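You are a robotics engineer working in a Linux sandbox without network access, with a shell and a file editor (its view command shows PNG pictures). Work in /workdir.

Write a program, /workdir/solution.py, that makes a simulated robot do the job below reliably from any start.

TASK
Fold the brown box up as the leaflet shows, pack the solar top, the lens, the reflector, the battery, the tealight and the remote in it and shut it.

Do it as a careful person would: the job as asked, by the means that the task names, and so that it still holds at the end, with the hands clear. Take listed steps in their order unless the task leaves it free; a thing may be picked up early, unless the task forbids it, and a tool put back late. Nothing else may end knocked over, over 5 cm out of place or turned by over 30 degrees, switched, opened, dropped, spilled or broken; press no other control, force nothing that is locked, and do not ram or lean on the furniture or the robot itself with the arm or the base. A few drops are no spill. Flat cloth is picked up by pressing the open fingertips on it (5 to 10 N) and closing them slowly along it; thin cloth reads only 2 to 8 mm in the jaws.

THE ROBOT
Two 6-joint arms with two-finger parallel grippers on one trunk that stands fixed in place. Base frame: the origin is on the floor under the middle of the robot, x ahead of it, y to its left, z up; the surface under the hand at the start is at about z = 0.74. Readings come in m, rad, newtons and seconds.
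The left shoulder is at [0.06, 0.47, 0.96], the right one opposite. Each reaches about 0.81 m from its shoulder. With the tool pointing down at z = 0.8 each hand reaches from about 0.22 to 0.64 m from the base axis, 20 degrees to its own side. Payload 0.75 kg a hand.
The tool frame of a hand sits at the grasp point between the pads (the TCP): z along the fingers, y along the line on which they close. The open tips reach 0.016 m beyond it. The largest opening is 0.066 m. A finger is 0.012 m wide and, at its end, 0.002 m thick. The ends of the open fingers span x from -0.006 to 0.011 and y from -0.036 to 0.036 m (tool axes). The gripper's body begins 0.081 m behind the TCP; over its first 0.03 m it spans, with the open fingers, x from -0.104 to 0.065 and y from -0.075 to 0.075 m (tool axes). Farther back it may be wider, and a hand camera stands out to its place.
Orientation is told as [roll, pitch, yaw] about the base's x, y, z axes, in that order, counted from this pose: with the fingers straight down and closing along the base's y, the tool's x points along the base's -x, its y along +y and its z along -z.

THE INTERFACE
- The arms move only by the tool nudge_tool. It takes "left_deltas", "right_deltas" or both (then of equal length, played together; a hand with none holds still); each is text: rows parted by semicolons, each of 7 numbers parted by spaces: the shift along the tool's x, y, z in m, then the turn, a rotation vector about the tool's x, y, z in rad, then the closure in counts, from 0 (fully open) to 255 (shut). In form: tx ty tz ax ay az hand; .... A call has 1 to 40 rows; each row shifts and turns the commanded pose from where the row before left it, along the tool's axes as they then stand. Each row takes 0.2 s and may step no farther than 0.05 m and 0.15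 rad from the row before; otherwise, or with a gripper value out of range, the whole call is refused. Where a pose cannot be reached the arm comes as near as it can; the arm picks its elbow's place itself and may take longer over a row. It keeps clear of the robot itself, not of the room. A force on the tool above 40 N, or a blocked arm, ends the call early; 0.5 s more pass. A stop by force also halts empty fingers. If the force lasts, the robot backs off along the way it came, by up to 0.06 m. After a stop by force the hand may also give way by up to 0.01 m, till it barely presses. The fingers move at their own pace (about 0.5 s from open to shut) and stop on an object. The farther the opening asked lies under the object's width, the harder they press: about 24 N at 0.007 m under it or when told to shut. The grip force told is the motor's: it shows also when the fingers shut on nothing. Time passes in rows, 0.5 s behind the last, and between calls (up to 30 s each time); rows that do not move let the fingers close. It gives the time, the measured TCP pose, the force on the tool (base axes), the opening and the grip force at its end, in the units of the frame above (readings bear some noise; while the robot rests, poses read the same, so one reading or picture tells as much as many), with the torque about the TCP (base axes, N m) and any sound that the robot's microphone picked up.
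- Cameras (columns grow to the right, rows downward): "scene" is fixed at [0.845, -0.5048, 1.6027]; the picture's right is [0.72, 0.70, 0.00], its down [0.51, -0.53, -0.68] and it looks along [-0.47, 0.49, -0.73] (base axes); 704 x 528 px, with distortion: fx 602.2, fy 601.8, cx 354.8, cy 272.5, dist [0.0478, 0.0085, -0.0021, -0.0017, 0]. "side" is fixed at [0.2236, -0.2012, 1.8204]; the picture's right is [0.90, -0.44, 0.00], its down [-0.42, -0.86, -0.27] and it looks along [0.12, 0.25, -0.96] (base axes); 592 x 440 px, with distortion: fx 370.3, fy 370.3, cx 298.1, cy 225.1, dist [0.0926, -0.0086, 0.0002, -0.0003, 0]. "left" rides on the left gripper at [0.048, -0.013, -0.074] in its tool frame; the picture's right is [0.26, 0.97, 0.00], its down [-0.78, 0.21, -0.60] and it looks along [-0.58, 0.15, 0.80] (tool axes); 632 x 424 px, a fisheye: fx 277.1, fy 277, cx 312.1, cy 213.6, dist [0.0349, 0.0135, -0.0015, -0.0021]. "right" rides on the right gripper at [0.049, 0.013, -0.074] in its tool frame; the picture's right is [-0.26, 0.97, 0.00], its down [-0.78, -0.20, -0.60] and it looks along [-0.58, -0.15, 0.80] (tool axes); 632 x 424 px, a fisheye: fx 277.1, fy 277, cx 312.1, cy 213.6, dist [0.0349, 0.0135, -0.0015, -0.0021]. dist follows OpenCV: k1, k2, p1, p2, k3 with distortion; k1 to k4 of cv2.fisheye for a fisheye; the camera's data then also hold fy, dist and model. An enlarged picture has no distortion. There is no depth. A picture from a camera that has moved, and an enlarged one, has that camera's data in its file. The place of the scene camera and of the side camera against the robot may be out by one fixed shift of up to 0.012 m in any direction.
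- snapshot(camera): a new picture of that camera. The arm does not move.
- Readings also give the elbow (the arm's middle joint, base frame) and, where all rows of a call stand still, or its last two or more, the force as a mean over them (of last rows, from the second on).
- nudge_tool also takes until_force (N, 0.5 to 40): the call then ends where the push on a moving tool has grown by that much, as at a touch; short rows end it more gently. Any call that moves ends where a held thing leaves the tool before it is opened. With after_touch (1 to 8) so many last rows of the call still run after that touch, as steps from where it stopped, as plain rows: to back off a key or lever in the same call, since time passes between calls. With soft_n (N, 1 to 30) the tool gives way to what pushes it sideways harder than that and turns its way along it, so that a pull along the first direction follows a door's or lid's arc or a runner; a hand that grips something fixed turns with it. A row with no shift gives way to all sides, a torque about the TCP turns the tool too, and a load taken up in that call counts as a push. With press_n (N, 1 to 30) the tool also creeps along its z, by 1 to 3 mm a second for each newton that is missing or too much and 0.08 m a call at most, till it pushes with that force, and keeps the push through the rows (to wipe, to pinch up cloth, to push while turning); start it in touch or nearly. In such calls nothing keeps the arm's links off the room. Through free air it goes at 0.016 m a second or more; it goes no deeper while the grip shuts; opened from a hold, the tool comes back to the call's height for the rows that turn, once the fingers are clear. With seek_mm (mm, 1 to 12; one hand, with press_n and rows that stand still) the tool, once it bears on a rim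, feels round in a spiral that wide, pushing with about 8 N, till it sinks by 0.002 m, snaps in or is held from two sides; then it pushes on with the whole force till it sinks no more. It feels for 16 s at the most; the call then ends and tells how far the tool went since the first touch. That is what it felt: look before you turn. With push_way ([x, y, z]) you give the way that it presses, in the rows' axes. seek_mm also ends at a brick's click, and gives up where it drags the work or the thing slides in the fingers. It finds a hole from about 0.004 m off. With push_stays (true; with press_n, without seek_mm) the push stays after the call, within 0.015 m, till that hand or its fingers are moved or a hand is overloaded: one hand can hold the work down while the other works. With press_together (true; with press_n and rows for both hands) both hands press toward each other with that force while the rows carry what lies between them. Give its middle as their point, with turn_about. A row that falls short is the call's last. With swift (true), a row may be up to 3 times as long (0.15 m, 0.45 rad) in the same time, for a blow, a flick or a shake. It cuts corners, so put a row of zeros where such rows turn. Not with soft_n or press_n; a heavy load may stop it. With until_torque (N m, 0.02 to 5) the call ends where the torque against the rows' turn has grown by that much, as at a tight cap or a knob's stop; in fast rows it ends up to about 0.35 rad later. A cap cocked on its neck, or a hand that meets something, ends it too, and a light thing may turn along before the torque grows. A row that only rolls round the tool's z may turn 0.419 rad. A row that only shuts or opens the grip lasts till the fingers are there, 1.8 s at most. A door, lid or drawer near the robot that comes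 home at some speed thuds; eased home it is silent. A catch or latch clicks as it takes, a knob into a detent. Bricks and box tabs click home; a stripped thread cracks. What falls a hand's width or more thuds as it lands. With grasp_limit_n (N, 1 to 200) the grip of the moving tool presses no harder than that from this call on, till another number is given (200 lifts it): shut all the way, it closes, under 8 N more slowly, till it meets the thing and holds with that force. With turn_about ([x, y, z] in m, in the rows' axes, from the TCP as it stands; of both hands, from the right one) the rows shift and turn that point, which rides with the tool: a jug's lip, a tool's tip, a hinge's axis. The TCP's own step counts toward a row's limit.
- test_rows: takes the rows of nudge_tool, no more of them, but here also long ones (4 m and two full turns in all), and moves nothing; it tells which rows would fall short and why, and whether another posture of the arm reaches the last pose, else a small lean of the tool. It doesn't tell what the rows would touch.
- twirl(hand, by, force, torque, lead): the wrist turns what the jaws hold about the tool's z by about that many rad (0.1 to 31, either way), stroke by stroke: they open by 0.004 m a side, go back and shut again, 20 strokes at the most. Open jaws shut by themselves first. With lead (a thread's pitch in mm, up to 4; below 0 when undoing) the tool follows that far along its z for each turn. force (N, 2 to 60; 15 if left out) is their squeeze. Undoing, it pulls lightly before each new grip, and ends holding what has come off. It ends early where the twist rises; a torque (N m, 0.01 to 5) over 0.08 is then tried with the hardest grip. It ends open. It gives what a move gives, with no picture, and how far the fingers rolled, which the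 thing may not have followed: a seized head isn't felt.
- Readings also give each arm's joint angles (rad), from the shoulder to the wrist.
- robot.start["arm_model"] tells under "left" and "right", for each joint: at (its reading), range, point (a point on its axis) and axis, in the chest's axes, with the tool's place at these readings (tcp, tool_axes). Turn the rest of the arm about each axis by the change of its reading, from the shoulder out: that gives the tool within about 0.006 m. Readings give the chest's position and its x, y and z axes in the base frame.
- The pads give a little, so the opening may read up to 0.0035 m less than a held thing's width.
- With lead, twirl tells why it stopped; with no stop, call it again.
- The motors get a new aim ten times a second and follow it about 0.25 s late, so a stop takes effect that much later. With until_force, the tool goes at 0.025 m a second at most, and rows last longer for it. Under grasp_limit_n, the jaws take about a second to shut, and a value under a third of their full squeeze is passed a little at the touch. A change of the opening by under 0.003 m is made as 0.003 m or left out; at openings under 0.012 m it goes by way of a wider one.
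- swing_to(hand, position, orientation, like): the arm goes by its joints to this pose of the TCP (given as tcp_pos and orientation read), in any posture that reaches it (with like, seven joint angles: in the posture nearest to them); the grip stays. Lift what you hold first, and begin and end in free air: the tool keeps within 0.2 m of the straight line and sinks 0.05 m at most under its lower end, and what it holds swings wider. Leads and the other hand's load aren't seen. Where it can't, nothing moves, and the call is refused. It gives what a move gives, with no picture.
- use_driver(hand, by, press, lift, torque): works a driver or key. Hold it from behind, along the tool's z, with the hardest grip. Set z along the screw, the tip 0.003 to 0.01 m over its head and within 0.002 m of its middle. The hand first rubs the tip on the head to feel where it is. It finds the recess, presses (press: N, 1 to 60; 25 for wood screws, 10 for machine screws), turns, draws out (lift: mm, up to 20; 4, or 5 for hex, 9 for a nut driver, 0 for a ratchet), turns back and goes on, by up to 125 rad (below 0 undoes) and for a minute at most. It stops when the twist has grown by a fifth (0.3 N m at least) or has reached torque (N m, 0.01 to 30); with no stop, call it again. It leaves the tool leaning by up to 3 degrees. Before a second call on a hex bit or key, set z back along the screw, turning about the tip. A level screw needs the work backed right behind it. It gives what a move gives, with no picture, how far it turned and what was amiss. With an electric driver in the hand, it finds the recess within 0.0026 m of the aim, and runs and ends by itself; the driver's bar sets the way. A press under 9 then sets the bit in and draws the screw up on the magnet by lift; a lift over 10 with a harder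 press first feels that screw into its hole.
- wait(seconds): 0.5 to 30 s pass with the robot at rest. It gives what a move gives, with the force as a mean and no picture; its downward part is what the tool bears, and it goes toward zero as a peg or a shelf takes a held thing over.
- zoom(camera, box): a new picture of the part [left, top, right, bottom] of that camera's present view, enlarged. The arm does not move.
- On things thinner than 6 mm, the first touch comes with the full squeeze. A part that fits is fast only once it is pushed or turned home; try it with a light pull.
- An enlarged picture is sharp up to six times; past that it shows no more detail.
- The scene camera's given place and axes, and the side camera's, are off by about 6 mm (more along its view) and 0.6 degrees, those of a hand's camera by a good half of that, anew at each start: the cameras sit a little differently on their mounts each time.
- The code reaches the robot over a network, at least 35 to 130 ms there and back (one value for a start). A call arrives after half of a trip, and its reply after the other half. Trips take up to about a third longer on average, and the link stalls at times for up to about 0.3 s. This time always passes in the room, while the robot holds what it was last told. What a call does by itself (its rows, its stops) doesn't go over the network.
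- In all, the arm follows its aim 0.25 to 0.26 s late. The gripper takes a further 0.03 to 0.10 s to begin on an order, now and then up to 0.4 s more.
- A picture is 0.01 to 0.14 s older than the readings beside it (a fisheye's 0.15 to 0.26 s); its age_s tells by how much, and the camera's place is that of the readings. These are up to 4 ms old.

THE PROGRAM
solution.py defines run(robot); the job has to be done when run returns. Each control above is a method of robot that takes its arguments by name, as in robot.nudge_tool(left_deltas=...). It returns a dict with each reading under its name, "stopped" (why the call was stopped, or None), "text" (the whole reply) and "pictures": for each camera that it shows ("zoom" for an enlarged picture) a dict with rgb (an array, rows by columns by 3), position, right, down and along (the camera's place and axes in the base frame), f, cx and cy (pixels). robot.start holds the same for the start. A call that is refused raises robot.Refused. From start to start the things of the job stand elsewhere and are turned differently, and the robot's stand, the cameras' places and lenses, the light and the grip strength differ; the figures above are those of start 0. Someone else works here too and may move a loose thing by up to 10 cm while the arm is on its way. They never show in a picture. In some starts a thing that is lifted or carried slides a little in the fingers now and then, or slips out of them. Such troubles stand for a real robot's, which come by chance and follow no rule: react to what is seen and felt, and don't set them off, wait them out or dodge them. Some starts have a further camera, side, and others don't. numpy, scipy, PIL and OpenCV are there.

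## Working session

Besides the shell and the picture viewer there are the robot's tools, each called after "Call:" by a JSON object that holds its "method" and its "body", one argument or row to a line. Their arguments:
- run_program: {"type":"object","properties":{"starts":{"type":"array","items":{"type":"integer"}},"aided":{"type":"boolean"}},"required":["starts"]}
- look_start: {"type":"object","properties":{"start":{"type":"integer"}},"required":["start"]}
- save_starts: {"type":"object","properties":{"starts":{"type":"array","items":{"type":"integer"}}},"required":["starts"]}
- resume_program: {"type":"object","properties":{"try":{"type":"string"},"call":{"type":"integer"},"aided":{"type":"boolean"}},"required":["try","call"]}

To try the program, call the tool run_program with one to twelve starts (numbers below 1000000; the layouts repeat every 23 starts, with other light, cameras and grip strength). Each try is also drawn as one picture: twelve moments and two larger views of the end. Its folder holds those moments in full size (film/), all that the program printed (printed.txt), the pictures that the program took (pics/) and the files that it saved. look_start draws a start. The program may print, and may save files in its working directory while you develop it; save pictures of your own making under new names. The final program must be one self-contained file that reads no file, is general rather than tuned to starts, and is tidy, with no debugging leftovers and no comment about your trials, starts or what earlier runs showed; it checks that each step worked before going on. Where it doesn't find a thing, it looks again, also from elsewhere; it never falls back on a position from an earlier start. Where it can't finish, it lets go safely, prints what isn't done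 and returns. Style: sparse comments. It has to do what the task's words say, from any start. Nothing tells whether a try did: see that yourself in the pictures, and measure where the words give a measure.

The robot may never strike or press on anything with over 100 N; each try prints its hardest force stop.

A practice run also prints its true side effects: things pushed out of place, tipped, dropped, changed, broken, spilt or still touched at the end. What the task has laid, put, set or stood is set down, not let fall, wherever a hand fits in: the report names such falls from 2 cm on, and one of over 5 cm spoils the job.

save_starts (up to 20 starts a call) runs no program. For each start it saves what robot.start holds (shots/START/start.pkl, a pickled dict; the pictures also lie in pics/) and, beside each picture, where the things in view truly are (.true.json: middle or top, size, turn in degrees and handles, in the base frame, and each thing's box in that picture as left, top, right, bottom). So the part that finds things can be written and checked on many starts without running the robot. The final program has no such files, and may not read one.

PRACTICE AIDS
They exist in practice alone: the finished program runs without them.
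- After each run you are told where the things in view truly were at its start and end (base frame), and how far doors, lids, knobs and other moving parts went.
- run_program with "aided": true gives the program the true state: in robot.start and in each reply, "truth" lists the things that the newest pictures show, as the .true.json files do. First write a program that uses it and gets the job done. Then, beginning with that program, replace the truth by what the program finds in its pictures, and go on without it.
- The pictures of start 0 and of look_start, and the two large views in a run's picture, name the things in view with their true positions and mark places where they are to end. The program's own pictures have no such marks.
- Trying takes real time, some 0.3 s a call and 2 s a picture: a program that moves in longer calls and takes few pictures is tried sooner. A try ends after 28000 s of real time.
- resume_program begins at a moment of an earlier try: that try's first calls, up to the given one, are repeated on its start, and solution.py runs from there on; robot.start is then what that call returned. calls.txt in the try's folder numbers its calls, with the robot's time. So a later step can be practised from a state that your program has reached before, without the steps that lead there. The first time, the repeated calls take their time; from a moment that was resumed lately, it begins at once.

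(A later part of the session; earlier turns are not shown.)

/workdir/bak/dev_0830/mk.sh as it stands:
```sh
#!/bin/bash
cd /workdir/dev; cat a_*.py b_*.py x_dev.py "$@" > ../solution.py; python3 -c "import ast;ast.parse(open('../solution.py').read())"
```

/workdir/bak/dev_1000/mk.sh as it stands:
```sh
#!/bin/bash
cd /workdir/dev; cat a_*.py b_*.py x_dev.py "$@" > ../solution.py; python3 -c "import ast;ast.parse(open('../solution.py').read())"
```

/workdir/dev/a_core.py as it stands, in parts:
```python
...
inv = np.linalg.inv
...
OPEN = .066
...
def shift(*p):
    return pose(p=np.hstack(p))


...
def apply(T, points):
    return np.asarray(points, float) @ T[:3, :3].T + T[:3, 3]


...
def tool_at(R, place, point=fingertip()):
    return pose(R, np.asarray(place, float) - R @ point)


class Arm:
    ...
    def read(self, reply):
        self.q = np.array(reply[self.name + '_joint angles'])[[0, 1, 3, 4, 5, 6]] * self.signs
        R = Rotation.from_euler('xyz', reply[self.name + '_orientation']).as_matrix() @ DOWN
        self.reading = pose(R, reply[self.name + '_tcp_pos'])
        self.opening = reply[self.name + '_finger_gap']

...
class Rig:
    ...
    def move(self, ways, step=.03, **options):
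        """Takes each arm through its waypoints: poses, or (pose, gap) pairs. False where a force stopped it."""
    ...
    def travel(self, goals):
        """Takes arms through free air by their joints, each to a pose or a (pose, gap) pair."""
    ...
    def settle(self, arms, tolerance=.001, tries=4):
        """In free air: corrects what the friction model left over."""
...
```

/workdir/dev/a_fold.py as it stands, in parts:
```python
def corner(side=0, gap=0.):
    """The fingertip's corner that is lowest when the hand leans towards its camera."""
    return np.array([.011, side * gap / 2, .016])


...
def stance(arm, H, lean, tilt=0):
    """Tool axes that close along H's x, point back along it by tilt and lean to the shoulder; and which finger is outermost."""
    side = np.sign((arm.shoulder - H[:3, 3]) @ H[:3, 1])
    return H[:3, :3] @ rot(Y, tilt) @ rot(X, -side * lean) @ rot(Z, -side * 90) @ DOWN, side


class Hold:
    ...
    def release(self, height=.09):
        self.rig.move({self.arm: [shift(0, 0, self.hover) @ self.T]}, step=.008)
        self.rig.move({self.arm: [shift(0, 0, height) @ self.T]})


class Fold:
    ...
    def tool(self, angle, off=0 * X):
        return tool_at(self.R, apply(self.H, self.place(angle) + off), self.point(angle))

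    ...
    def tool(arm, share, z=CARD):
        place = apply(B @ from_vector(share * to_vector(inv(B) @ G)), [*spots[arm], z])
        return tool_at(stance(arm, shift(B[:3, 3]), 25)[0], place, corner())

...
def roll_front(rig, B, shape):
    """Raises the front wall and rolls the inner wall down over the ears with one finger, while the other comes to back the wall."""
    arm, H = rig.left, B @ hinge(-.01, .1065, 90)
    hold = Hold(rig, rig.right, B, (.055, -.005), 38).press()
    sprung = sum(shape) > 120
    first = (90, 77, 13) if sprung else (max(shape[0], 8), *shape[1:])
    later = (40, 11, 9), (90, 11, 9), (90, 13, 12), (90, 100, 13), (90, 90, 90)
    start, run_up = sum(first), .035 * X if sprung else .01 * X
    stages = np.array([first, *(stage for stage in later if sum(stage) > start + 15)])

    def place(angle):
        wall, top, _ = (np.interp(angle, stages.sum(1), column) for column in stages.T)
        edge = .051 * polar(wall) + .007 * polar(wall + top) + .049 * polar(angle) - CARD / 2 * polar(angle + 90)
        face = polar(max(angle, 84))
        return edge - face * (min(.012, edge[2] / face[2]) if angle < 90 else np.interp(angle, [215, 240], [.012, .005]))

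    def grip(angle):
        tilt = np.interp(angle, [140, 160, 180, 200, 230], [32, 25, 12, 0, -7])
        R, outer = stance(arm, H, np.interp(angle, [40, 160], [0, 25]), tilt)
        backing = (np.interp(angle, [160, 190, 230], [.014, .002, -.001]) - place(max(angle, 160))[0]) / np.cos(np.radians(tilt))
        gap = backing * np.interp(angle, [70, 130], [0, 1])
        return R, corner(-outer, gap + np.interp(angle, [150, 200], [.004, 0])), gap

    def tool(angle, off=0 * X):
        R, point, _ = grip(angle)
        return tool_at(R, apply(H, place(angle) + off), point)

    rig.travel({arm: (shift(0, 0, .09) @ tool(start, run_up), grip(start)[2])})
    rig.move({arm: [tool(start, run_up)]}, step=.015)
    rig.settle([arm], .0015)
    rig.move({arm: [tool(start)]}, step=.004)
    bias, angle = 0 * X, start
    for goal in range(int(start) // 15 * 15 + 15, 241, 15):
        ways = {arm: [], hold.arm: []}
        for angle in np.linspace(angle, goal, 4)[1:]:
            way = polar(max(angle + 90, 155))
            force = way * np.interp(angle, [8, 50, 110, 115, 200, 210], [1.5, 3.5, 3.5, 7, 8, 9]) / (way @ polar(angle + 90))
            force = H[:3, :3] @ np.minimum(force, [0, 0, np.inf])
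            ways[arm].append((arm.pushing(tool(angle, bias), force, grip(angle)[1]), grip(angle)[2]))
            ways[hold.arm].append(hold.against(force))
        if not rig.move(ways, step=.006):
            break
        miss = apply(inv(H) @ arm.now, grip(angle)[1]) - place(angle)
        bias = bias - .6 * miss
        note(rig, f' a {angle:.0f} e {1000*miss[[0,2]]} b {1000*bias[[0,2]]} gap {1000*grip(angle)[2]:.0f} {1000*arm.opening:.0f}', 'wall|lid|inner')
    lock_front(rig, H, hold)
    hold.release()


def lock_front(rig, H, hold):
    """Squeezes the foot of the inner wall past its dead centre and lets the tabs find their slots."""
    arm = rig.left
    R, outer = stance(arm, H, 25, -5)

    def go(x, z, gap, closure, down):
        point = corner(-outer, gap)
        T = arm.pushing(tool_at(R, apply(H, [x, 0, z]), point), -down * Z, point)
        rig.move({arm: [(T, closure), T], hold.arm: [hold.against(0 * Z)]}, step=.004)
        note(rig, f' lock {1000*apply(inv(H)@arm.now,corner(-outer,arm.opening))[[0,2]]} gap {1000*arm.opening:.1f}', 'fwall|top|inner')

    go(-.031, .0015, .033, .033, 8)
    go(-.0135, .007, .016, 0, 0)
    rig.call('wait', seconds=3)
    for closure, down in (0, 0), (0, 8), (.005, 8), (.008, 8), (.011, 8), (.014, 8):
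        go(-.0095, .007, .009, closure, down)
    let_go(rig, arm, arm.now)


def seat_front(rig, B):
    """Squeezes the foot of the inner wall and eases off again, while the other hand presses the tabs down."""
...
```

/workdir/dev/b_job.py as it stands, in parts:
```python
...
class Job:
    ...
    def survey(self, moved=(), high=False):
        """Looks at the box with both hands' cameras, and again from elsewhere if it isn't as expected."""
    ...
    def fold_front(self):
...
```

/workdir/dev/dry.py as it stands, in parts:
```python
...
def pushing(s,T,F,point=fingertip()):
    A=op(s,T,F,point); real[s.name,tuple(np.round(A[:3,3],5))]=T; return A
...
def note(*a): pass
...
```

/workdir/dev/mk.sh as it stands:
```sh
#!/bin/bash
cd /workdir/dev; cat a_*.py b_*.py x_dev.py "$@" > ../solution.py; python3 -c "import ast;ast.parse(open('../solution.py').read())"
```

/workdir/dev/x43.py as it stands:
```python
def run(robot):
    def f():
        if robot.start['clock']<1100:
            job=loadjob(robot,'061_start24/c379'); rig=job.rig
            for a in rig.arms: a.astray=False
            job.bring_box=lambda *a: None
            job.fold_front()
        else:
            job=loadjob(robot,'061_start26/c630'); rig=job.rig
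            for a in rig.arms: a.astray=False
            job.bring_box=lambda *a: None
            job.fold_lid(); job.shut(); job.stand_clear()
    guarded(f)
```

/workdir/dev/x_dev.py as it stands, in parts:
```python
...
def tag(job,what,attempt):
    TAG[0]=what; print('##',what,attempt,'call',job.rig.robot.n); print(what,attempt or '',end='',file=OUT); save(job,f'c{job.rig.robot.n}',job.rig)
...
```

Call:
{"method": "resume_program", "body": {
  "try": "061_start24",
  "call": 379,
  "aided": true
}}

```text
start 24: the program ran to its end; ended at 831 s after 0 calls; force stops 0; side effects: none; picture: runs/063_start24/film.png
truly, at the start (base frame, m): brown box middle [0.404, -0.033, 0.741], turned 162.0 degrees; solar top middle [0.32, 0.233, 0.75], turned -7.0 degrees; brown box inside top [0.403, -0.035, 0.743], turned 162.0 degrees; lens middle [0.318, 0.318, 0.751], turned 26.0 degrees; reflector middle [0.452, 0.25, 0.752], turned 11.0 degrees; battery middle [0.46, 0.328, 0.748], turned 43.0 degrees; tealight middle [0.58, 0.251, 0.753], turned 3.0 degrees; remote middle [0.56, 0.304, 0.748], turned 3.0 degrees; brown box right side middle [0.283, 0.007, 0.741], turned to 0.0 degrees (shut 90.0, open 0.0); brown box back wall middle [0.362, -0.159, 0.741], turned to -0.0 degrees (shut 90.0, open 0.0); brown box front wall middle [0.445, 0.092, 0.741], turned to -0.0 degrees (shut 90.0, open 0.0); brown box right back ear middle [0.242, -0.118, 0.741], turned to 0.0 degrees (shut 90.0, open 0.0); brown box right front ear middle [0.325, 0.132, 0.741], turned to -0.0 degrees (shut 90.0, open 0.0); brown box wall top middle [0.454, 0.12, 0.741], turned to -0.0 degrees (shut 90.0, open 0.0); brown box left side middle [0.525, -0.073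, 0.741], turned to 0.0 degrees (shut 90.0, open 0.0); brown box inner wall middle [0.463, 0.147, 0.741], turned to 0.0 degrees (shut 90.0, open 0.0)
truly, at the end (base frame, m): brown box middle [0.396, -0.08, 0.742], turned -180.0 degrees; solar top middle [0.32, 0.233, 0.75], turned -7.0 degrees; brown box inside top [0.396, -0.082, 0.743], turned -180.0 degrees; lens middle [0.318, 0.318, 0.751], turned 26.0 degrees; reflector middle [0.452, 0.25, 0.752], turned 11.0 degrees; battery middle [0.46, 0.328, 0.748], turned 43.0 degrees; tealight middle [0.58, 0.251, 0.753], turned 3.0 degrees; remote middle [0.56, 0.304, 0.748], turned 3.0 degrees; brown box right front ear middle [0.323, 0.023, 0.767], turned to 88.8 degrees (shut 90.0, open 0.0); brown box inner wall middle [0.395, 0.031, 0.792], turned to 64.9 degrees (shut 90.0, open 0.0); brown box right side middle [0.294, -0.08, 0.767], turned to 90.2 degrees (shut 90.0, open 0.0); brown box wall top middle [0.395, 0.057, 0.785], turned to 54.0 degrees (shut 90.0, open 0.0); brown box right lid wing middle [0.279, -0.343, 0.742], turned to 0.9 degrees (shut 90.0, open 0.0); brown box front wall middle [0.395, 0.042, 0.762], turned to 52.1 degrees (shut 90.0, open 0.0); brown box lid middle [0.396, -0.34, 0.741], turned to 0.0 degrees (shut 90.0, open 0.0); brown box lid flap middle [0.396, -0.462, 0.742], turned to 0.3 degrees (shut 90.0, open 0.0)
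truly, parts that move: brown box right side turns from 90 (shut) to 0 (open) degrees: 0 at the start, -0.1 to 154.6 on the way, 90.2 at the end; brown box back wall turns from 90 (shut) to 0 (open) degrees: -0 at the start, -3.1 to 12.3 on the way, 0 at the end; brown box front wall turns from 90 (shut) to 0 (open) degrees: -0 at the start, -0.1 to 90.7 on the way, 52.1 at the end; brown box right back ear turns from 90 (shut) to 0 (open) degrees: 0 at the start, -58.3 to 157 on the way, 89.6 at the end; brown box right front ear turns from 90 (shut) to 0 (open) degrees: -0 at the start, -58.4 to 157.9 on the way, 88.8 at the end; brown box wall top turns from 90 (shut) to 0 (open) degrees: -0 at the start, -0 to 98.3 on the way, 54 at the end; brown box left side turns from 90 (shut) to 0 (open) degrees: 0 at the start, 0 to 157.2 on the way, 90.3 at the end; brown box inner wall turns from 90 (shut) to 0 (open) degrees: 0 at the start, 0 to 111.2 on the way, 64.9 at the end
FAILED folding the front wall: AttributeError("Can't get local object 'run.<locals>.f.<locals>.<lambda>'")
```

Call:
{"method": "resume_program", "body": {
  "try": "061_start26",
  "call": 630,
  "aided": true
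}}

```text
start 26: the program ran to its end; ended at 1362 s after 0 calls; force stops 0; side effects: none; picture: runs/064_start26/film.png
truly, at the start (base frame, m): brown box middle [0.403, -0.064, 0.741], turned -177.0 degrees; solar top middle [0.312, 0.228, 0.75], turned -22.0 degrees; brown box inside top [0.403, -0.066, 0.743], turned -177.0 degrees; lens middle [0.35, 0.311, 0.751], turned 19.0 degrees; reflector middle [0.471, 0.265, 0.752], turned -4.0 degrees; battery middle [0.436, 0.352, 0.748], turned -3.0 degrees; tealight middle [0.536, 0.235, 0.753], turned -18.0 degrees; remote middle [0.564, 0.397, 0.748], turned 53.0 degrees; brown box front wall middle [0.397, 0.068, 0.741], turned to -0.0 degrees (shut 90.0, open 0.0); brown box right side middle [0.276, -0.071, 0.741], turned to 0.0 degrees (shut 90.0, open 0.0); brown box right front ear middle [0.27, 0.062, 0.741], turned to -0.0 degrees (shut 90.0, open 0.0); brown box wall top middle [0.395, 0.097, 0.741], turned to -0.0 degrees (shut 90.0, open 0.0); brown box inner wall middle [0.394, 0.125, 0.741], turned to 0.0 degrees (shut 90.0, open 0.0); brown box left side middle [0.53, -0.058, 0.741], turned to 0.0 degrees (shut 90.0, open 0.0); brown box left front ear middle [0.524, 0.074, 0.741], turned to -0.0 degrees (shut 90.0, open 0.0); brown box back wall middle [0.41, -0.196, 0.741], turned to -0.0 degrees (shut 90.0, open 0.0)
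truly, at the end (base frame, m): brown box middle [0.398, 0.196, 0.741], turned 179.0 degrees; solar top middle [0.437, 0.135, 0.753], turned -23.0 degrees; brown box inside top [0.398, 0.194, 0.743], turned 179.0 degrees; lens middle [0.358, 0.134, 0.754], turned -12.0 degrees; reflector middle [0.437, 0.187, 0.755], turned -35.0 degrees; battery middle [0.358, 0.196, 0.751], turned -90.0 degrees; tealight middle [0.36, 0.247, 0.756], turned -63.0 degrees; remote middle [0.439, 0.249, 0.751], turned -91.0 degrees; brown box right front ear middle [0.327, 0.3, 0.767], turned to 89.6 degrees (shut 90.0, open 0.0); brown box right lid wing middle [0.299, -0.066, 0.762], turned to 94.7 degrees (shut 90.0, open 0.0); brown box wall top middle [0.399, 0.299, 0.793], turned to 84.1 degrees (shut 90.0, open 0.0); brown box right side middle [0.296, 0.197, 0.767], turned to 89.9 degrees (shut 90.0, open 0.0); brown box inner wall middle [0.399, 0.296, 0.768], turned to 95.0 degrees (shut 90.0, open 0.0); brown box front wall middle [0.399, 0.303, 0.767], turned to 89.5 degrees (shut 90.0, open 0.0); brown box lid middle [0.395, -0.063, 0.741], turned to 0.0 degrees (shut 90.0, open 0.0); brown box lid flap middle [0.393, -0.186, 0.742], turned to 0.6 degrees (shut 90.0, open 0.0)
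truly, parts that move: brown box front wall turns from 90 (shut) to 0 (open) degrees: -0 at the start, -0.1 to 90.6 on the way, 89.5 at the end; brown box right side turns from 90 (shut) to 0 (open) degrees: 0 at the start, -0.1 to 155.3 on the way, 89.9 at the end; brown box right front ear turns from 90 (shut) to 0 (open) degrees: -0 at the start, -60.4 to 158.8 on the way, 89.6 at the end; brown box wall top turns from 90 (shut) to 0 (open) degrees: -0 at the start, -0 to 98.2 on the way, 84.1 at the end; brown box inner wall turns from 90 (shut) to 0 (open) degrees: 0 at the start, 0 to 110 on the way, 95 at the end; brown box left side turns from 90 (shut) to 0 (open) degrees: 0 at the start, 0 to 158.7 on the way, 90.5 at the end; brown box left front ear turns from 90 (shut) to 0 (open) degrees: -0 at the start, -71.5 to 159.1 on the way, 89.6 at the end; brown box back wall turns from 90 (shut) to 0 (open) degrees: -0 at the start, -3.1 to 12.6 on the way, -0 at the end
FAILED folding the flap in: AttributeError("Can't get local object 'run.<locals>.f.<locals>.<lambda>'")
```

```bash
cd /workdir/dev && sed -i 's/job.bring_box=lambda/Job.bring_box=lambda/' x43.py && ./mk.sh x43.py
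```

```text
(no output)
```

Call:
{"method": "resume_program", "body": {
  "try": "061_start24",
  "call": 379,
  "aided": true
}}

```text
start 24: the program ran to its end; ended at 963 s after 68 calls; force stops 4, the hardest at 40 N; side effects: none; picture: runs/065_start24/film.png
truly, at the start (base frame, m): brown box middle [0.404, -0.033, 0.741], turned 162.0 degrees; solar top middle [0.32, 0.233, 0.75], turned -7.0 degrees; brown box inside top [0.403, -0.035, 0.743], turned 162.0 degrees; lens middle [0.318, 0.318, 0.751], turned 26.0 degrees; reflector middle [0.452, 0.25, 0.752], turned 11.0 degrees; battery middle [0.46, 0.328, 0.748], turned 43.0 degrees; tealight middle [0.58, 0.251, 0.753], turned 3.0 degrees; remote middle [0.56, 0.304, 0.748], turned 3.0 degrees; brown box right side middle [0.283, 0.007, 0.741], turned to 0.0 degrees (shut 90.0, open 0.0); brown box back wall middle [0.362, -0.159, 0.741], turned to -0.0 degrees (shut 90.0, open 0.0); brown box front wall middle [0.445, 0.092, 0.741], turned to -0.0 degrees (shut 90.0, open 0.0); brown box right back ear middle [0.242, -0.118, 0.741], turned to 0.0 degrees (shut 90.0, open 0.0); brown box right front ear middle [0.325, 0.132, 0.741], turned to -0.0 degrees (shut 90.0, open 0.0); brown box wall top middle [0.454, 0.12, 0.741], turned to -0.0 degrees (shut 90.0, open 0.0); brown box left side middle [0.525, -0.073, 0.741], turned to 0.0 degrees (shut 90.0, open 0.0); brown box inner wall middle [0.463, 0.147, 0.741], turned to 0.0 degrees (shut 90.0, open 0.0)
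truly, at the end (base frame, m): brown box middle [0.397, -0.089, 0.741], turned 175.0 degrees; solar top middle [0.32, 0.233, 0.75], turned -7.0 degrees; brown box inside top [0.397, -0.091, 0.743], turned 175.0 degrees; lens middle [0.318, 0.318, 0.751], turned 26.0 degrees; reflector middle [0.452, 0.25, 0.752], turned 11.0 degrees; battery middle [0.46, 0.328, 0.748], turned 43.0 degrees; tealight middle [0.58, 0.251, 0.753], turned 3.0 degrees; remote middle [0.56, 0.304, 0.748], turned 3.0 degrees; brown box right front ear middle [0.334, 0.019, 0.766], turned to 89.6 degrees (shut 90.0, open 0.0); brown box right lid wing middle [0.259, -0.342, 0.742], turned to 0.9 degrees (shut 90.0, open 0.0); brown box wall top middle [0.406, 0.014, 0.793], turned to 80.6 degrees (shut 90.0, open 0.0); brown box right side middle [0.297, -0.081, 0.767], turned to 91.4 degrees (shut 90.0, open 0.0); brown box inner wall middle [0.405, 0.01, 0.769], turned to 98.5 degrees (shut 90.0, open 0.0); brown box front wall middle [0.406, 0.017, 0.767], turned to 89.5 degrees (shut 90.0, open 0.0); brown box lid middle [0.377, -0.348, 0.741], turned to -0.0 degrees (shut 90.0, open 0.0); brown box lid flap middle [0.367, -0.47, 0.742], turned to 0.3 degrees (shut 90.0, open 0.0)
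truly, parts that move: brown box right side turns from 90 (shut) to 0 (open) degrees: 0 at the start, 0 to 91.8 on the way, 91.4 at the end; brown box back wall turns from 90 (shut) to 0 (open) degrees: -0 at the start, -0 to 0.1 on the way, 0 at the end; brown box front wall turns from 90 (shut) to 0 (open) degrees: -0 at the start, -0 to 90.7 on the way, 89.5 at the end; brown box right back ear turns from 90 (shut) to 0 (open) degrees: 0 at the start, 0 to 89.5 on the way, 89.2 at the end; brown box right front ear turns from 90 (shut) to 0 (open) degrees: -0 at the start, -0 to 95.4 on the way, 89.6 at the end; brown box wall top turns from 90 (shut) to 0 (open) degrees: -0 at the start, -0 to 88.4 on the way, 80.6 at the end; brown box left side turns from 90 (shut) to 0 (open) degrees: 0 at the start, 0 to 91 on the way, 91 at the end; brown box inner wall turns from 90 (shut) to 0 (open) degrees: 0 at the start, 0 to 110.5 on the way, 98.5 at the end
DONE
```

Call:
{"method": "resume_program", "body": {
  "try": "061_start26",
  "call": 630,
  "aided": true
}}

```text
start 26: the program ran to its end; ended at 1590 s after 101 calls; force stops 0; side effects: none; picture: runs/066_start26/film.png
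truly, at the start (base frame, m): brown box middle [0.403, -0.064, 0.741], turned -177.0 degrees; solar top middle [0.312, 0.228, 0.75], turned -22.0 degrees; brown box inside top [0.403, -0.066, 0.743], turned -177.0 degrees; lens middle [0.35, 0.311, 0.751], turned 19.0 degrees; reflector middle [0.471, 0.265, 0.752], turned -4.0 degrees; battery middle [0.436, 0.352, 0.748], turned -3.0 degrees; tealight middle [0.536, 0.235, 0.753], turned -18.0 degrees; remote middle [0.564, 0.397, 0.748], turned 53.0 degrees; brown box front wall middle [0.397, 0.068, 0.741], turned to -0.0 degrees (shut 90.0, open 0.0); brown box right side middle [0.276, -0.071, 0.741], turned to 0.0 degrees (shut 90.0, open 0.0); brown box right front ear middle [0.27, 0.062, 0.741], turned to -0.0 degrees (shut 90.0, open 0.0); brown box wall top middle [0.395, 0.097, 0.741], turned to -0.0 degrees (shut 90.0, open 0.0); brown box inner wall middle [0.394, 0.125, 0.741], turned to 0.0 degrees (shut 90.0, open 0.0); brown box left side middle [0.53, -0.058, 0.741], turned to 0.0 degrees (shut 90.0, open 0.0); brown box left front ear middle [0.524, 0.074, 0.741], turned to -0.0 degrees (shut 90.0, open 0.0); brown box back wall middle [0.41, -0.196, 0.741], turned to -0.0 degrees (shut 90.0, open 0.0)
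truly, at the end (base frame, m): brown box middle [0.398, 0.203, 0.741], turned 179.0 degrees; solar top middle [0.438, 0.143, 0.753], turned -23.0 degrees; brown box inside top [0.398, 0.202, 0.743], turned 179.0 degrees; lens middle [0.358, 0.143, 0.754], turned -12.0 degrees; reflector middle [0.438, 0.196, 0.755], turned -36.0 degrees; battery middle [0.359, 0.206, 0.751], turned -91.0 degrees; tealight middle [0.36, 0.257, 0.756], turned -64.0 degrees; remote middle [0.44, 0.258, 0.751], turned -91.0 degrees; brown box wall top middle [0.4, 0.307, 0.793], turned to 89.8 degrees (shut 90.0, open 0.0); brown box lid flap middle [0.4, 0.298, 0.772], turned to 87.5 degrees (shut 90.0, open 0.0); brown box front wall middle [0.4, 0.31, 0.767], turned to 89.4 degrees (shut 90.0, open 0.0); brown box inner wall middle [0.4, 0.303, 0.767], turned to 89.4 degrees (shut 90.0, open 0.0); brown box right lid wing middle [0.303, 0.201, 0.773], turned to 94.6 degrees (shut 90.0, open 0.0); brown box right side middle [0.297, 0.205, 0.767], turned to 89.8 degrees (shut 90.0, open 0.0); brown box lid middle [0.398, 0.196, 0.793], turned to 92.1 degrees (shut 90.0, open 0.0); brown box right back ear middle [0.323, 0.101, 0.767], turned to 89.5 degrees (shut 90.0, open 0.0)
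truly, parts that move: brown box front wall turns from 90 (shut) to 0 (open) degrees: -0 at the start, -0 to 90.5 on the way, 89.4 at the end; brown box right side turns from 90 (shut) to 0 (open) degrees: 0 at the start, 0 to 89.9 on the way, 89.8 at the end; brown box right front ear turns from 90 (shut) to 0 (open) degrees: -0 at the start, -0 to -0 on the way, -0 at the end; brown box wall top turns from 90 (shut) to 0 (open) degrees: -0 at the start, -0 to 90.2 on the way, 89.8 at the end; brown box inner wall turns from 90 (shut) to 0 (open) degrees: 0 at the start, 0 to 97.9 on the way, 89.4 at the end; brown box left side turns from 90 (shut) to 0 (open) degrees: 0 at the start, 0 to 90.4 on the way, 90.4 at the end; brown box left front ear turns from 90 (shut) to 0 (open) degrees: -0 at the start, -0 to -0 on the way, -0 at the end; brown box back wall turns from 90 (shut) to 0 (open) degrees: -0 at the start, -0 to 90.5 on the way, 87.5 at the end
DONE
```

```bash
cd /workdir/runs; cat 065_start24/verbose.txt | cut -c1-170 | head -60; echo; cat 066_start26/verbose.txt | cut -c1-170 | grep -v " a [0-9]* e .* b " | head -70
```

```text
## folding the front wall 0 call 379
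folding the front wall TEXT 380 nudge_tool right joints allow a turn about the tool's z of: [4.363, -1.571]
TEXT 388 nudge_tool left joints allow a turn about the tool's z of: [4.363, -1.745]
 a 195 e [-0.9 12.5] b [ 0.5 -7.5] gap 45 45 innerwall=46.3 walltop=71.4 fwall=77.0 [0.396, -0.081] -180.0
 a 210 e [-5.2 18. ] b [  3.6 -18.3] gap 40 41 innerwall=45.3 walltop=76.6 fwall=82.7 [0.396, -0.081] 180.0
TEXT 395 nudge_tool stops so far: 1, the hardest at 40 N
TEXT 395 nudge_tool stopped in row 3 (left hand): the force on the tool passed its limit at 40 N (the readings are from after the stop); the commanded pose is now the mea
stopped: stopped in row 3 (left hand): the force on the tool passed its limit at 40 N (the readings are from after the stop); the commanded pose is now the measured one
stopped: stopped in row 17 (left hand): the force on the tool passed its limit at 40 N (the readings are from after the stop); the commanded pose is now the measured one
 lock [-46.6  47.6] gap 33.7 innerwall=68.1 walltop=88.4 fwall=90.5 [0.397, -0.082] 180.0
 lock [-23.6  42.2] gap 0.0 innerwall=86.9 walltop=41.8 fwall=80.2 [0.397, -0.082] 180.0
 lock [-20.1  29.1] gap 0.0 innerwall=96.1 walltop=58.7 fwall=87.6 [0.397, -0.081] 180.0
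 lock [-20.3  28.5] gap 0.0 innerwall=89.2 walltop=65.5 fwall=87.5 [0.397, -0.081] 180.0
 lock [-20.4  27.3] gap 2.6 innerwall=80.1 walltop=74.9 fwall=87.7 [0.393, -0.077] 179.0
 lock [-22.2  27.3] gap 5.5 innerwall=79.7 walltop=75.5 fwall=87.7 [0.393, -0.076] 179.0
 lock [-24.9  26.6] gap 9.7 innerwall=79.4 walltop=75.9 fwall=87.7 [0.392, -0.075] 178.0
 lock [-25.9  26.7] gap 11.9 innerwall=79.1 walltop=76.2 fwall=87.7 [0.391, -0.074] 178.0
resync left [ 0. -0.  0. -0. -0. -0.]
resync right [-0. -0.  0.  0. -0. -0.]
 q93 [-1 1 -0.0] @0.396,-0.075,-4
## folding the front wall 1 call 414
folding the front wall 1 a 195 e [-0.6  8.2] b [ 0.4 -4.9] gap 45 46 innerwall=63.9 walltop=55.2 fwall=90.5 [0.398, -0.073] 176.0
 a 210 e [ 1.3 13.6] b [ -0.4 -13.1] gap 40 41 innerwall=63.9 walltop=55.2 fwall=90.7 [0.398, -0.074] 176.0
stopped: stopped in row 2 (left hand): the force on the tool passed its limit at 40 N (the readings are from after the stop); the commanded pose is now the measured one
stopped: stopped in row 16 (left hand): the force on the tool passed its limit at 40 N (the readings are from after the stop); the commanded pose is now the measured one
 lock [-44.2  32.6] gap 33.4 innerwall=73.4 walltop=62.7 fwall=84.8 [0.401, -0.094] 177.0
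 lock [-26.2  33.5] gap 8.8 innerwall=109.0 walltop=69.4 fwall=89.9 [0.401, -0.094] 177.0
 lock [-25.6  34.4] gap 8.6 innerwall=110.5 walltop=69.5 fwall=90.0 [0.401, -0.094] 177.0
 lock [-25.4  33.9] gap 8.6 innerwall=110.4 walltop=69.6 fwall=90.0 [0.401, -0.094] 177.0
 lock [-24.9  33.9] gap 8.6 innerwall=110.1 walltop=69.9 fwall=90.0 [0.4, -0.093] 177.0
 lock [-24.6  32.4] gap 9.2 innerwall=102.3 walltop=78.1 fwall=89.7 [0.4, -0.093] 177.0
HEARD heard: click, click
 lock [-21.5  23.8] gap 11.9 innerwall=100.1 walltop=80.2 fwall=89.6 [0.397, -0.089] 175.0
 lock [-21.   22.2] gap 15.4 innerwall=99.3 walltop=81.0 fwall=89.6 [0.397, -0.089] 175.0
resync left [-0. -0. -0.  0.  0. -0.]
resync right [-0. -0.  0.  0. -0. -0.]
 q96 [0 1 0.1] fwall=91/90 walltop=88/81 innerwall=92/98 @0.397,-0.088,-5

## folding the flap in 0 call 630
folding the flap in TEXT 631 nudge_tool right joints allow a turn about the tool's z of: [3.491, -2.618]
TEXT 633 nudge_tool left joints allow a turn about the tool's z of: [3.316, -2.618]
 tilted walltop=83.6 innerwall=96.9 fwall=89.6 lid=-5.6 Flidwing=100.3 [0.395, 0.2] 179.0 tilt 12
 lowered walltop=83.4 innerwall=97.1 fwall=90.3 lid=1.4 Flidwing=100.3 [0.397, 0.198] 180.0
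 q89 [4 -1 -0.2] flap=53/52 Nbear=88/89 @0.400,0.203,-0
## raising the lid 0 call 671
raising the lid  tilted Nlidwing=94.7 walltop=82.7 innerwall=97.7 fwall=89.6 lid=-1.7 lidflap=52.4 [0.397, 0.209] 180.0 tilt 12
 lowered Nlidwing=94.7 walltop=82.6 innerwall=97.9 fwall=90.3 lid=5.8 lidflap=52.6 [0.399, 0.206] -180.0
 lid 60.0 Nlidwing=94.7 walltop=83.6 innerwall=96.9 fwall=90.5 lid=15.0 lidflap=52.1 Flidwing=100.2 [0.399, 0.206] -180.0
 lid 115.0 Nlidwing=94.7 walltop=83.6 innerwall=96.9 fwall=90.5 lid=24.0 lidflap=52.1 Flidwing=100.2 [0.399, 0.206] -180.0
 q91 [3 -1 0.3] bwall=36/0 lid=10/9 Fwing=101/100 @0.402,0.203,0
 re-pressed walltop=90.2 innerwall=89.0 fwall=89.4 [0.399, 0.204] -180.0
## shutting the lid 0 call 698
shutting the lid  a 65 e [ 0.6 -2.2] Nlidwing=94.6 walltop=90.2 innerwall=89.0 fwall=89.4 lid=10.9 lidflap=52.1 Flidwing=100.2 [0.399, 0.204] -180.0
 a 85 e [-0.6  0.5] Nlidwing=94.6 walltop=90.2 innerwall=89.0 fwall=89.4 lid=13.8 lidflap=52.1 Flidwing=100.2 [0.399, 0.205] -180.0
 a 100 e [-1.9  2.5] Nlidwing=94.6 walltop=90.2 innerwall=89.0 fwall=89.4 lid=16.1 lidflap=52.1 Flidwing=100.2 bwall=85.0 [0.399, 0.205] -180.0
 a 110 e [-1.8  0.2] Nlidwing=94.6 walltop=90.2 innerwall=89.0 fwall=89.5 lid=19.4 bwall=90.5 [0.399, 0.205] -180.0
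 a 125 e [-1.7  1.2] Nlidwing=94.6 walltop=89.9 innerwall=89.3 fwall=89.4 lid=31.5 bwall=90.5 [0.398, 0.207] 179.0
 a 135 e [-1.5 -1.9] Nlidwing=94.6 walltop=89.9 innerwall=89.3 fwall=89.4 lid=42.9 bwall=90.5 [0.398, 0.207] 179.0
 a 145 e [ 2.1 -4. ] walltop=89.9 innerwall=89.3 fwall=89.4 lid=53.1 lidflap=52.0 bwall=90.5 [0.398, 0.207] 179.0
 a 153 e [ 0.3 -3.7] walltop=89.9 innerwall=89.3 fwall=89.4 lid=63.8 lidflap=52.0 bwall=90.5 [0.398, 0.209] 179.0
 a 153 e [ 1.4 -4.1] walltop=89.9 innerwall=89.3 fwall=89.4 lid=62.7 lidflap=52.0 bwall=90.5 [0.398, 0.209] 179.0
 caught [-3.   2.3  2.9] walltop=89.9 innerwall=89.3 fwall=89.4 lid=69.2 lidflap=52.0 bwall=90.5 [0.399, 0.21] 179.0
 t 19 55 [3. 1.] [ 1.9 -2.6] gap 45 45 walltop=89.9 innerwall=89.3 fwall=89.4 lid=71.4 lidflap=55.8 bwall=88.9 [0.398, 0.21] 179.0
 t 19 72 [ 0.9 -3.8] [-0.4 -5.4] gap 42 42 walltop=89.9 innerwall=89.3 fwall=89.4 lid=76.9 lidflap=56.9 bwall=85.9 [0.398, 0.203] 180.0
 t 18 87 [-0.1 -1.4] [-3.2 -2.1] gap 38 40 walltop=89.9 innerwall=89.3 fwall=89.4 lid=76.8 lidflap=81.1 bwall=85.9 [0.398, 0.206] -179.0
 t 17 98 [-2.9 -0.1] [-0.  -6.2] gap 35 37 walltop=89.9 innerwall=89.3 fwall=89.4 lid=77.8 lidflap=89.2 bwall=86.0 [0.398, 0.203] -180.0
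 t 16 104 [-1.3  0.7] [ 0.2 -6. ] gap 33 34 walltop=89.9 innerwall=89.3 fwall=89.4 lid=78.3 lidflap=94.4 bwall=86.1 [0.399, 0.203] 180.0
 t 16 104 [-1.3 -0.2] [-0.6 -5.7] gap 33 34 walltop=89.9 innerwall=89.3 fwall=89.4 lid=78.3 lidflap=94.5 bwall=86.1 [0.399, 0.203] 180.0
 t 13 103 [-2.   0.3] [ 0.2 -7. ] gap 34 34 walltop=89.9 innerwall=89.3 fwall=89.4 lid=80.1 lidflap=95.1 bwall=86.3 [0.399, 0.202] 179.0
 t 10 101 [-0.8 -0. ] [ 0.7 -6.2] gap 34 34 walltop=89.9 innerwall=89.3 fwall=89.4 lid=82.9 lidflap=90.9 bwall=86.7 [0.399, 0.201] 179.0
 out walltop=89.9 innerwall=89.3 fwall=89.4 lid=83.3 lidflap=90.9 bwall=86.7 [0.398, 0.203] 179.0
 pressed walltop=89.8 innerwall=89.4 fwall=89.4 lid=91.7 lidflap=87.9 bwall=87.5 [0.398, 0.203] 179.0
 off Nlidwing=94.6 walltop=89.8 innerwall=89.4 fwall=89.4 lid=92.1 lidflap=87.5 bwall=87.5 [0.398, 0.203] 179.0
 eased Nlidwing=94.6 walltop=89.8 innerwall=89.4 fwall=89.4 lid=92.1 lidflap=87.5 bwall=87.5 [0.398, 0.203] 179.0
 free Nlidwing=94.6 walltop=89.8 lid=92.1 Flidwing=100.2 bwall=87.5 [0.398, 0.203] 179.0
 q90 [2 -1 0.4] walltop=88/90 innerwall=92/89 bwall=89/0 lid=91/92 flap=88/88 @0.400,0.202,-1
```

```bash
cd /workdir/dev && python3 - <<'E'
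s=open('a_fold.py').read()
s=s.replace("start, run_up = sum(first), .035 * X if sprung else .01 * X","start, run_up = sum(first), .035 * X + .004 * Z if sprung else .01 * X\n    tilts = ([180, 210, 230], [32, 0, -7]) if sprung else ([140, 160, 180, 200, 230], [32, 25, 12, 0, -7])")
s=s.replace("tilt = np.interp(angle, [140, 160, 180, 200, 230], [32, 25, 12, 0, -7])","tilt = np.interp(angle, *tilts)")
s=s.replace('''        if not rig.move(ways, step=.006):
            break
        miss = apply(inv(H) @ arm.now, grip''','''        if not rig.move(ways, step=.006):
            rig.move({arm: [shift(0, 0, .07) @ arm.now]})
            break
        miss = apply(inv(H) @ arm.now, grip''')
s=s.replace('''    lock_front(rig, H, hold)
    hold.release()''','''    else:
        lock_front(rig, H, hold)
    hold.release()''')
open('a_fold.py','w').write(s)
E
./mk.sh x43.py
```

```text
(no output)
```

Call:
{"method": "resume_program", "body": {
  "try": "061_start24",
  "call": 379,
  "aided": true
}}

```text
start 24: the program ran to its end; ended at 1245 s after 215 calls; force stops 6, the hardest at 40 N; side effects: none; picture: runs/067_start24/film.png
truly, at the start (base frame, m): brown box middle [0.404, -0.033, 0.741], turned 162.0 degrees; solar top middle [0.32, 0.233, 0.75], turned -7.0 degrees; brown box inside top [0.403, -0.035, 0.743], turned 162.0 degrees; lens middle [0.318, 0.318, 0.751], turned 26.0 degrees; reflector middle [0.452, 0.25, 0.752], turned 11.0 degrees; battery middle [0.46, 0.328, 0.748], turned 43.0 degrees; tealight middle [0.58, 0.251, 0.753], turned 3.0 degrees; remote middle [0.56, 0.304, 0.748], turned 3.0 degrees; brown box right side middle [0.283, 0.007, 0.741], turned to 0.0 degrees (shut 90.0, open 0.0); brown box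 back wall middle [0.362, -0.159, 0.741], turned to -0.0 degrees (shut 90.0, open 0.0); brown box front wall middle [0.445, 0.092, 0.741], turned to -0.0 degrees (shut 90.0, open 0.0); brown box right back ear middle [0.242, -0.118, 0.741], turned to 0.0 degrees (shut 90.0, open 0.0); brown box right front ear middle [0.325, 0.132, 0.741], turned to -0.0 degrees (shut 90.0, open 0.0); brown box wall top middle [0.454, 0.12, 0.741], turned to -0.0 degrees (shut 90.0, open 0.0); brown box left side middle [0.525, -0.073, 0.741], turned to 0.0 degrees (shut 90.0, open 0.0); brown box inner wall middle [0.463, 0.147, 0.741], turned to 0.0 degrees (shut 90.0, open 0.0)
truly, at the end (base frame, m): brown box middle [0.38, -0.1, 0.741], turned -177.0 degrees; solar top middle [0.32, 0.233, 0.75], turned -7.0 degrees; brown box inside top [0.38, -0.101, 0.743], turned -177.0 degrees; lens middle [0.318, 0.318, 0.751], turned 26.0 degrees; reflector middle [0.452, 0.25, 0.752], turned 11.0 degrees; battery middle [0.46, 0.328, 0.748], turned 43.0 degrees; tealight middle [0.58, 0.251, 0.753], turned 3.0 degrees; remote middle [0.56, 0.304, 0.748], turned 3.0 degrees; brown box right front ear middle [0.302, 0.0, 0.767], turned to 90.1 degrees (shut 90.0, open 0.0); brown box inner wall middle [0.373, 0.019, 0.803], turned to 68.9 degrees (shut 90.0, open 0.0); brown box wall top middle [0.372, 0.039, 0.785], turned to 24.2 degrees (shut 90.0, open 0.0); brown box right lid wing middle [0.276, -0.368, 0.742], turned to 0.7 degrees (shut 90.0, open 0.0); brown box right side middle [0.279, -0.105, 0.767], turned to 90.6 degrees (shut 90.0, open 0.0); brown box front wall middle [0.373, 0.023, 0.762], turned to 51.9 degrees (shut 90.0, open 0.0); brown box lid middle [0.393, -0.359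, 0.741], turned to 0.0 degrees (shut 90.0, open 0.0); brown box left front ear middle [0.446, 0.008, 0.767], turned to 88.5 degrees (shut 90.0, open 0.0)
truly, parts that move: brown box right side turns from 90 (shut) to 0 (open) degrees: 0 at the start, 0 to 90.7 on the way, 90.6 at the end; brown box back wall turns from 90 (shut) to 0 (open) degrees: -0 at the start, -0 to 1.3 on the way, 0.1 at the end; brown box front wall turns from 90 (shut) to 0 (open) degrees: -0 at the start, -0 to 89.2 on the way, 51.9 at the end; brown box right back ear turns from 90 (shut) to 0 (open) degrees: 0 at the start, 0 to 89.5 on the way, 89.2 at the end; brown box right front ear turns from 90 (shut) to 0 (open) degrees: -0 at the start, -0 to 96.4 on the way, 90.1 at the end; brown box wall top turns from 90 (shut) to 0 (open) degrees: -0 at the start, -0.3 to 54 on the way, 24.2 at the end; brown box left side turns from 90 (shut) to 0 (open) degrees: 0 at the start, 0 to 90.4 on the way, 90.4 at the end; brown box inner wall turns from 90 (shut) to 0 (open) degrees: 0 at the start, 0 to 116.1 on the way, 68.9 at the end
FAILED folding the front wall: Trouble('the front wall does not stay folded')
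```

```bash
cd /workdir/runs; cat 067_start24/verbose.txt | cut -c1-170 | head -40
```

```text
## folding the front wall 0 call 379
folding the front wall TEXT 380 nudge_tool right joints allow a turn about the tool's z of: [4.363, -1.571]
TEXT 388 nudge_tool left joints allow a turn about the tool's z of: [4.189, -1.92]
 a 195 e [ 10.1 -14.4] b [-6.   8.7] gap 47 47 innerwall=79.2 walltop=41.2 fwall=63.8 [0.395, -0.08] -180.0
 a 210 e [ 5.5 -9.9] b [-9.4 14.6] gap 40 44 innerwall=104.9 walltop=16.6 fwall=78.9 [0.396, -0.08] 180.0 tilt 1
 a 225 e [ 0.9 -0.5] b [-9.9 14.9] gap 36 43 innerwall=108.6 walltop=11.3 fwall=85.0 [0.398, -0.08] 180.0 tilt 2
 a 240 e [-2.3  5. ] b [-8.5 11.9] gap 29 43 innerwall=112.5 walltop=12.9 fwall=81.5 [0.4, -0.086] 180.0 tilt 1
 lock [-40.9  14.5] gap 42.5 innerwall=112.4 walltop=13.8 fwall=80.1 [0.4, -0.087] -180.0
 lock [-35.1  13.8] gap 42.2 innerwall=112.8 walltop=13.6 fwall=80.4 [0.396, -0.082] 179.0
 lock [-35.   14.8] gap 42.2 innerwall=112.8 walltop=13.6 fwall=80.5 [0.396, -0.081] 179.0
 lock [-34.6  14.1] gap 42.0 innerwall=113.0 walltop=13.6 fwall=80.5 [0.396, -0.081] 179.0
 lock [-35.   14.1] gap 42.0 innerwall=113.1 walltop=13.6 fwall=80.6 [0.395, -0.081] 179.0
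 lock [-34.9  14.1] gap 41.8 innerwall=113.8 walltop=13.1 fwall=80.8 [0.395, -0.081] 179.0
 lock [-34.9  14.1] gap 41.8 innerwall=113.9 walltop=13.1 fwall=80.9 [0.395, -0.081] 179.0
 lock [-34.3  13.5] gap 41.8 innerwall=114.0 walltop=13.1 fwall=81.0 [0.395, -0.081] 179.0
TEXT 408 nudge_tool stops so far: 1, the hardest at 40 N
TEXT 408 nudge_tool stopped in row 5 (left hand): the force on the tool passed its limit at 40 N (the readings are from after the stop); the commanded pose is now the mea
stopped: stopped in row 5 (left hand): the force on the tool passed its limit at 40 N (the readings are from after the stop); the commanded pose is now the measured one
resync left [-0. -0.  0.  0. -0. -0.]
resync right [ 0.  -0.  -0.   0.1 -0.  -0. ]
 q90 [-1 1 -0.2] walltop=60/28 @0.388,-0.086,-0
## folding the front wall 1 call 417
folding the front wall 1TEXT 432 nudge_tool stopped in row 7 (left hand): the held thing left the tool; the commanded pose is now the measured one
stopped: stopped in row 7 (left hand): the held thing left the tool; the commanded pose is now the measured one
 a 195 e [ 13.1 -17.7] b [-7.9 10.6] gap 47 44 innerwall=98.8 walltop=12.7 fwall=63.5 [0.391, -0.085] 180.0
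 a 210 e [ 6.1 -5.7] b [-11.5  14. ] gap 40 44 innerwall=84.7 walltop=5.2 fwall=82.2 [0.393, -0.083] 179.0 tilt 2
 a 225 e [2.5 1.5] b [-13.1  13.1] gap 36 43 innerwall=87.2 walltop=2.4 fwall=87.4 [0.393, -0.084] 179.0 tilt 2
 a 240 e [-2.7  6.4] b [-11.4   9.3] gap 29 43 innerwall=88.2 walltop=2.0 fwall=89.2 [0.393, -0.086] 180.0
 lock [-38.8  19.7] gap 43.1 innerwall=88.6 fwall=85.9 [0.393, -0.086] 180.0
 lock [-31.5  18.9] gap 42.9 innerwall=88.9 walltop=8.8 fwall=77.1 [0.393, -0.086] 180.0
 lock [-30.7  19.1] gap 42.9 innerwall=88.9 walltop=9.0 fwall=76.9 [0.393, -0.086] 179.0
 lock [-29.5  18.7] gap 42.9 innerwall=88.9 walltop=11.5 fwall=74.8 [0.393, -0.086] 179.0
 lock [-29.5  18.7] gap 42.9 innerwall=88.9 walltop=11.9 fwall=74.5 [0.393, -0.086] 179.0
 lock [-28.9  18.1] gap 42.9 innerwall=88.9 walltop=12.2 fwall=74.2 [0.393, -0.086] 179.0
 lock [-28.9  18.1] gap 42.9 innerwall=88.9 walltop=12.6 fwall=74.0 [0.393, -0.086] 179.0
 lock [-28.3  18.1] gap 42.9 innerwall=88.9 walltop=12.8 fwall=73.7 [0.393, -0.086] 179.0
stopped: stopped in row 5 (left hand): the force on the tool passed its limit at 40 N (the readings are from after the stop); the commanded pose is now the measured one
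resync left [ 0. -0.  0.  0. -0. -0.]
resync right [ 0.  -0.1  0.   0.  -0.   0. ]
 q90 [-0 1 -0.5] @0.394,-0.091,-1
```

```bash
cd /workdir/dev && python3 - <<'E'
s=open('a_fold.py').read()
s=s.replace("first = (90, 77, 13) if sprung","first = (90, 100, 13) if sprung")
s=s.replace("    start, run_up = sum(first), .035 * X + .004 * Z if sprung else .01 * X\n    tilts = ([180, 210, 230], [32, 0, -7]) if sprung else ([140, 160, 180, 200, 230], [32, 25, 12, 0, -7])\n","    start = sum(first)\n")
s=s.replace("tilt = np.interp(angle, *tilts)","tilt = np.interp(angle, [140, 160, 180, 200, 230], [32, 25, 12, 0, -7])")
s=s.replace('''    rig.travel({arm: (shift(0, 0, .09) @ tool(start, run_up), grip(start)[2])})
    rig.move({arm: [tool(start, run_up)]}, step=.015)
    rig.settle([arm], .0015)
    rig.move({arm: [tool(start)]}, step=.004)
''','''    if sprung:
        push_upright(rig, H)
    else:
        rig.travel({arm: (shift(0, 0, .09) @ tool(start, .01 * X), 0)})
        rig.move({arm: [tool(start, .01 * X)]}, step=.015)
        rig.settle([arm], .0015)
    rig.move({arm: [(tool(start), grip(start)[2])]}, step=.004)
''')
s=s.replace('''            force = H[:3, :3] @ np.minimum(force, [0, 0, np.inf])
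''','''            force = H[:3, :3] @ np.minimum(force, [0, 0, np.inf]) * ((angle - 200) / 40 if sprung else 1)
''')
s=s.replace('''def lock_front(rig, H, hold):''','''def push_upright(rig, H):
    """Stands a front wall that has sprung back up again with the outer finger, the other one high over the inner wall."""
    arm = rig.left
    R, outer = stance(arm, H, 25, 45)
    point = corner(outer, OPEN)
    before, upright = (tool_at(R, apply(H, [x, 0, .024]), point) for x in (.045, .002))
    rig.travel({arm: (shift(0, 0, .08) @ before, OPEN)})
    rig.move({arm: [before]}, step=.015)
    rig.settle([arm], .002)
    rig.move({arm: [arm.pushing(upright, -6 * H[:3, 0], point)]}, step=.005)
    note(rig, ' upright', 'wall|lid|inner')


def lock_front(rig, H, hold):''')
open('a_fold.py','w').write(s)
s=open('x43.py').read()
s=s.replace("            job.fold_front()","            tag(job,'x',0); roll_front(rig,job.B,[52,60,36]); job.survey(['front wall']); seat_front(rig,job.B); job.survey(['front wall'])")
open('x43.py','w').write(s)
E
./mk.sh x43.py
```

```text
(no output)
```

Call:
{"method": "resume_program", "body": {
  "try": "061_start24",
  "call": 379,
  "aided": true
}}

```text
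start 24: the program ran to its end; ended at 864 s after 14 calls; force stops 0; side effects: spares box is still touched; spares box front is still touched; picture: runs/068_start24/film.png
truly, at the start (base frame, m): brown box middle [0.404, -0.033, 0.741], turned 162.0 degrees; solar top middle [0.32, 0.233, 0.75], turned -7.0 degrees; brown box inside top [0.403, -0.035, 0.743], turned 162.0 degrees; lens middle [0.318, 0.318, 0.751], turned 26.0 degrees; reflector middle [0.452, 0.25, 0.752], turned 11.0 degrees; battery middle [0.46, 0.328, 0.748], turned 43.0 degrees; tealight middle [0.58, 0.251, 0.753], turned 3.0 degrees; remote middle [0.56, 0.304, 0.748], turned 3.0 degrees; brown box right side middle [0.283, 0.007, 0.741], turned to 0.0 degrees (shut 90.0, open 0.0); brown box back wall middle [0.362, -0.159, 0.741], turned to -0.0 degrees (shut 90.0, open 0.0); brown box front wall middle [0.445, 0.092, 0.741], turned to -0.0 degrees (shut 90.0, open 0.0); brown box right back ear middle [0.242, -0.118, 0.741], turned to 0.0 degrees (shut 90.0, open 0.0); brown box right front ear middle [0.325, 0.132, 0.741], turned to -0.0 degrees (shut 90.0, open 0.0); brown box wall top middle [0.454, 0.12, 0.741], turned to -0.0 degrees (shut 90.0, open 0.0); brown box left side middle [0.525, -0.073, 0.741], turned to 0.0 degrees (shut 90.0, open 0.0); brown box inner wall middle [0.463, 0.147, 0.741], turned to 0.0 degrees (shut 90.0, open 0.0)
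truly, at the end (base frame, m): brown box middle [0.396, -0.08, 0.741], turned -180.0 degrees; solar top middle [0.32, 0.233, 0.75], turned -7.0 degrees; brown box inside top [0.396, -0.082, 0.743], turned -180.0 degrees; lens middle [0.318, 0.318, 0.751], turned 26.0 degrees; reflector middle [0.452, 0.25, 0.752], turned 11.0 degrees; battery middle [0.46, 0.328, 0.748], turned 43.0 degrees; tealight middle [0.58, 0.251, 0.753], turned 3.0 degrees; remote middle [0.56, 0.304, 0.748], turned 3.0 degrees; brown box wall top middle [0.396, 0.027, 0.795], turned to 54.0 degrees (shut 90.0, open 0.0); brown box inner wall middle [0.396, 0.002, 0.786], turned to 64.9 degrees (shut 90.0, open 0.0); brown box front wall middle [0.396, 0.028, 0.767], turned to 86.2 degrees (shut 90.0, open 0.0); brown box left side middle [0.497, -0.08, 0.767], turned to 90.3 degrees (shut 90.0, open 0.0); brown box right front ear middle [0.324, 0.023, 0.767], turned to 89.4 degrees (shut 90.0, open 0.0); brown box left front ear middle [0.468, 0.023, 0.767], turned to 89.4 degrees (shut 90.0, open 0.0); brown box left back ear middle [0.469, -0.184, 0.767], turned to 88.7 degrees (shut 90.0, open 0.0); brown box back wall middle [0.396, -0.212, 0.741], turned to 0.1 degrees (shut 90.0, open 0.0)
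truly, parts that move: brown box right side turns from 90 (shut) to 0 (open) degrees: 0 at the start, 0 to 90.2 on the way, 90.2 at the end; brown box back wall turns from 90 (shut) to 0 (open) degrees: -0 at the start, -0 to 0.1 on the way, 0.1 at the end; brown box front wall turns from 90 (shut) to 0 (open) degrees: -0 at the start, -0 to 86.2 on the way, 86.2 at the end; brown box right back ear turns from 90 (shut) to 0 (open) degrees: 0 at the start, 0 to 89.5 on the way, 89.5 at the end; brown box right front ear turns from 90 (shut) to 0 (open) degrees: -0 at the start, -0 to 89.4 on the way, 89.4 at the end; brown box wall top turns from 90 (shut) to 0 (open) degrees: -0 at the start, -0 to 54 on the way, 54 at the end; brown box left side turns from 90 (shut) to 0 (open) degrees: 0 at the start, 0 to 90.3 on the way, 90.3 at the end; brown box inner wall turns from 90 (shut) to 0 (open) degrees: 0 at the start, 0 to 64.9 on the way, 64.9 at the end
FAILED x: Trouble('the left hand cannot reach [0.4 0.  0.8]')
```

```bash
cd /workdir/runs; cat 068_start24/verbose.txt | cut -c1-170 | head -40
```

```text
## x 0 call 379
x TEXT 380 nudge_tool right joints allow a turn about the tool's z of: [4.363, -1.571]
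resync right [ 0. -0. -0. -0.  0.  0.]
TEXT 388 nudge_tool left joints allow a turn about the tool's z of: [2.094, -4.014]
 upright innerwall=64.9 walltop=54.0 fwall=86.2 [0.396, -0.08] -180.0
Traceback (most recent call last):
  File "solution.py", line 1671, in guarded
    try: f(); end='DONE'
         ~^^
  File "solution.py", line 1697, in f
    tag(job,'x',0); roll_front(rig,job.B,[52,60,36]); job.survey(['front wall']); seat_front(rig,job.B); job.survey(['front wall'])
                    ~~~~~~~~~~^^^^^^^^^^^^^^^^^^^^^^
  File "solution.py", line 523, in roll_front
    rig.move({arm: [(tool(start), grip(start)[2])]}, step=.004)
    ~~~~~~~~^^^^^^^^^^^^^^^^^^^^^^^^^^^^^^^^^^^^^^^^^^^^^^^^^^^
  File "solution.py", line 202, in move
    q = arm.reach(start @ from_vector(moves[arm] * t), q)
  File "solution.py", line 135, in reach
    raise Trouble(f'the {self.name} hand cannot reach {np.round(T[:3, 3], 3)}')
<run_path>.Trouble: the left hand cannot reach [0.4 0.  0.8]
```

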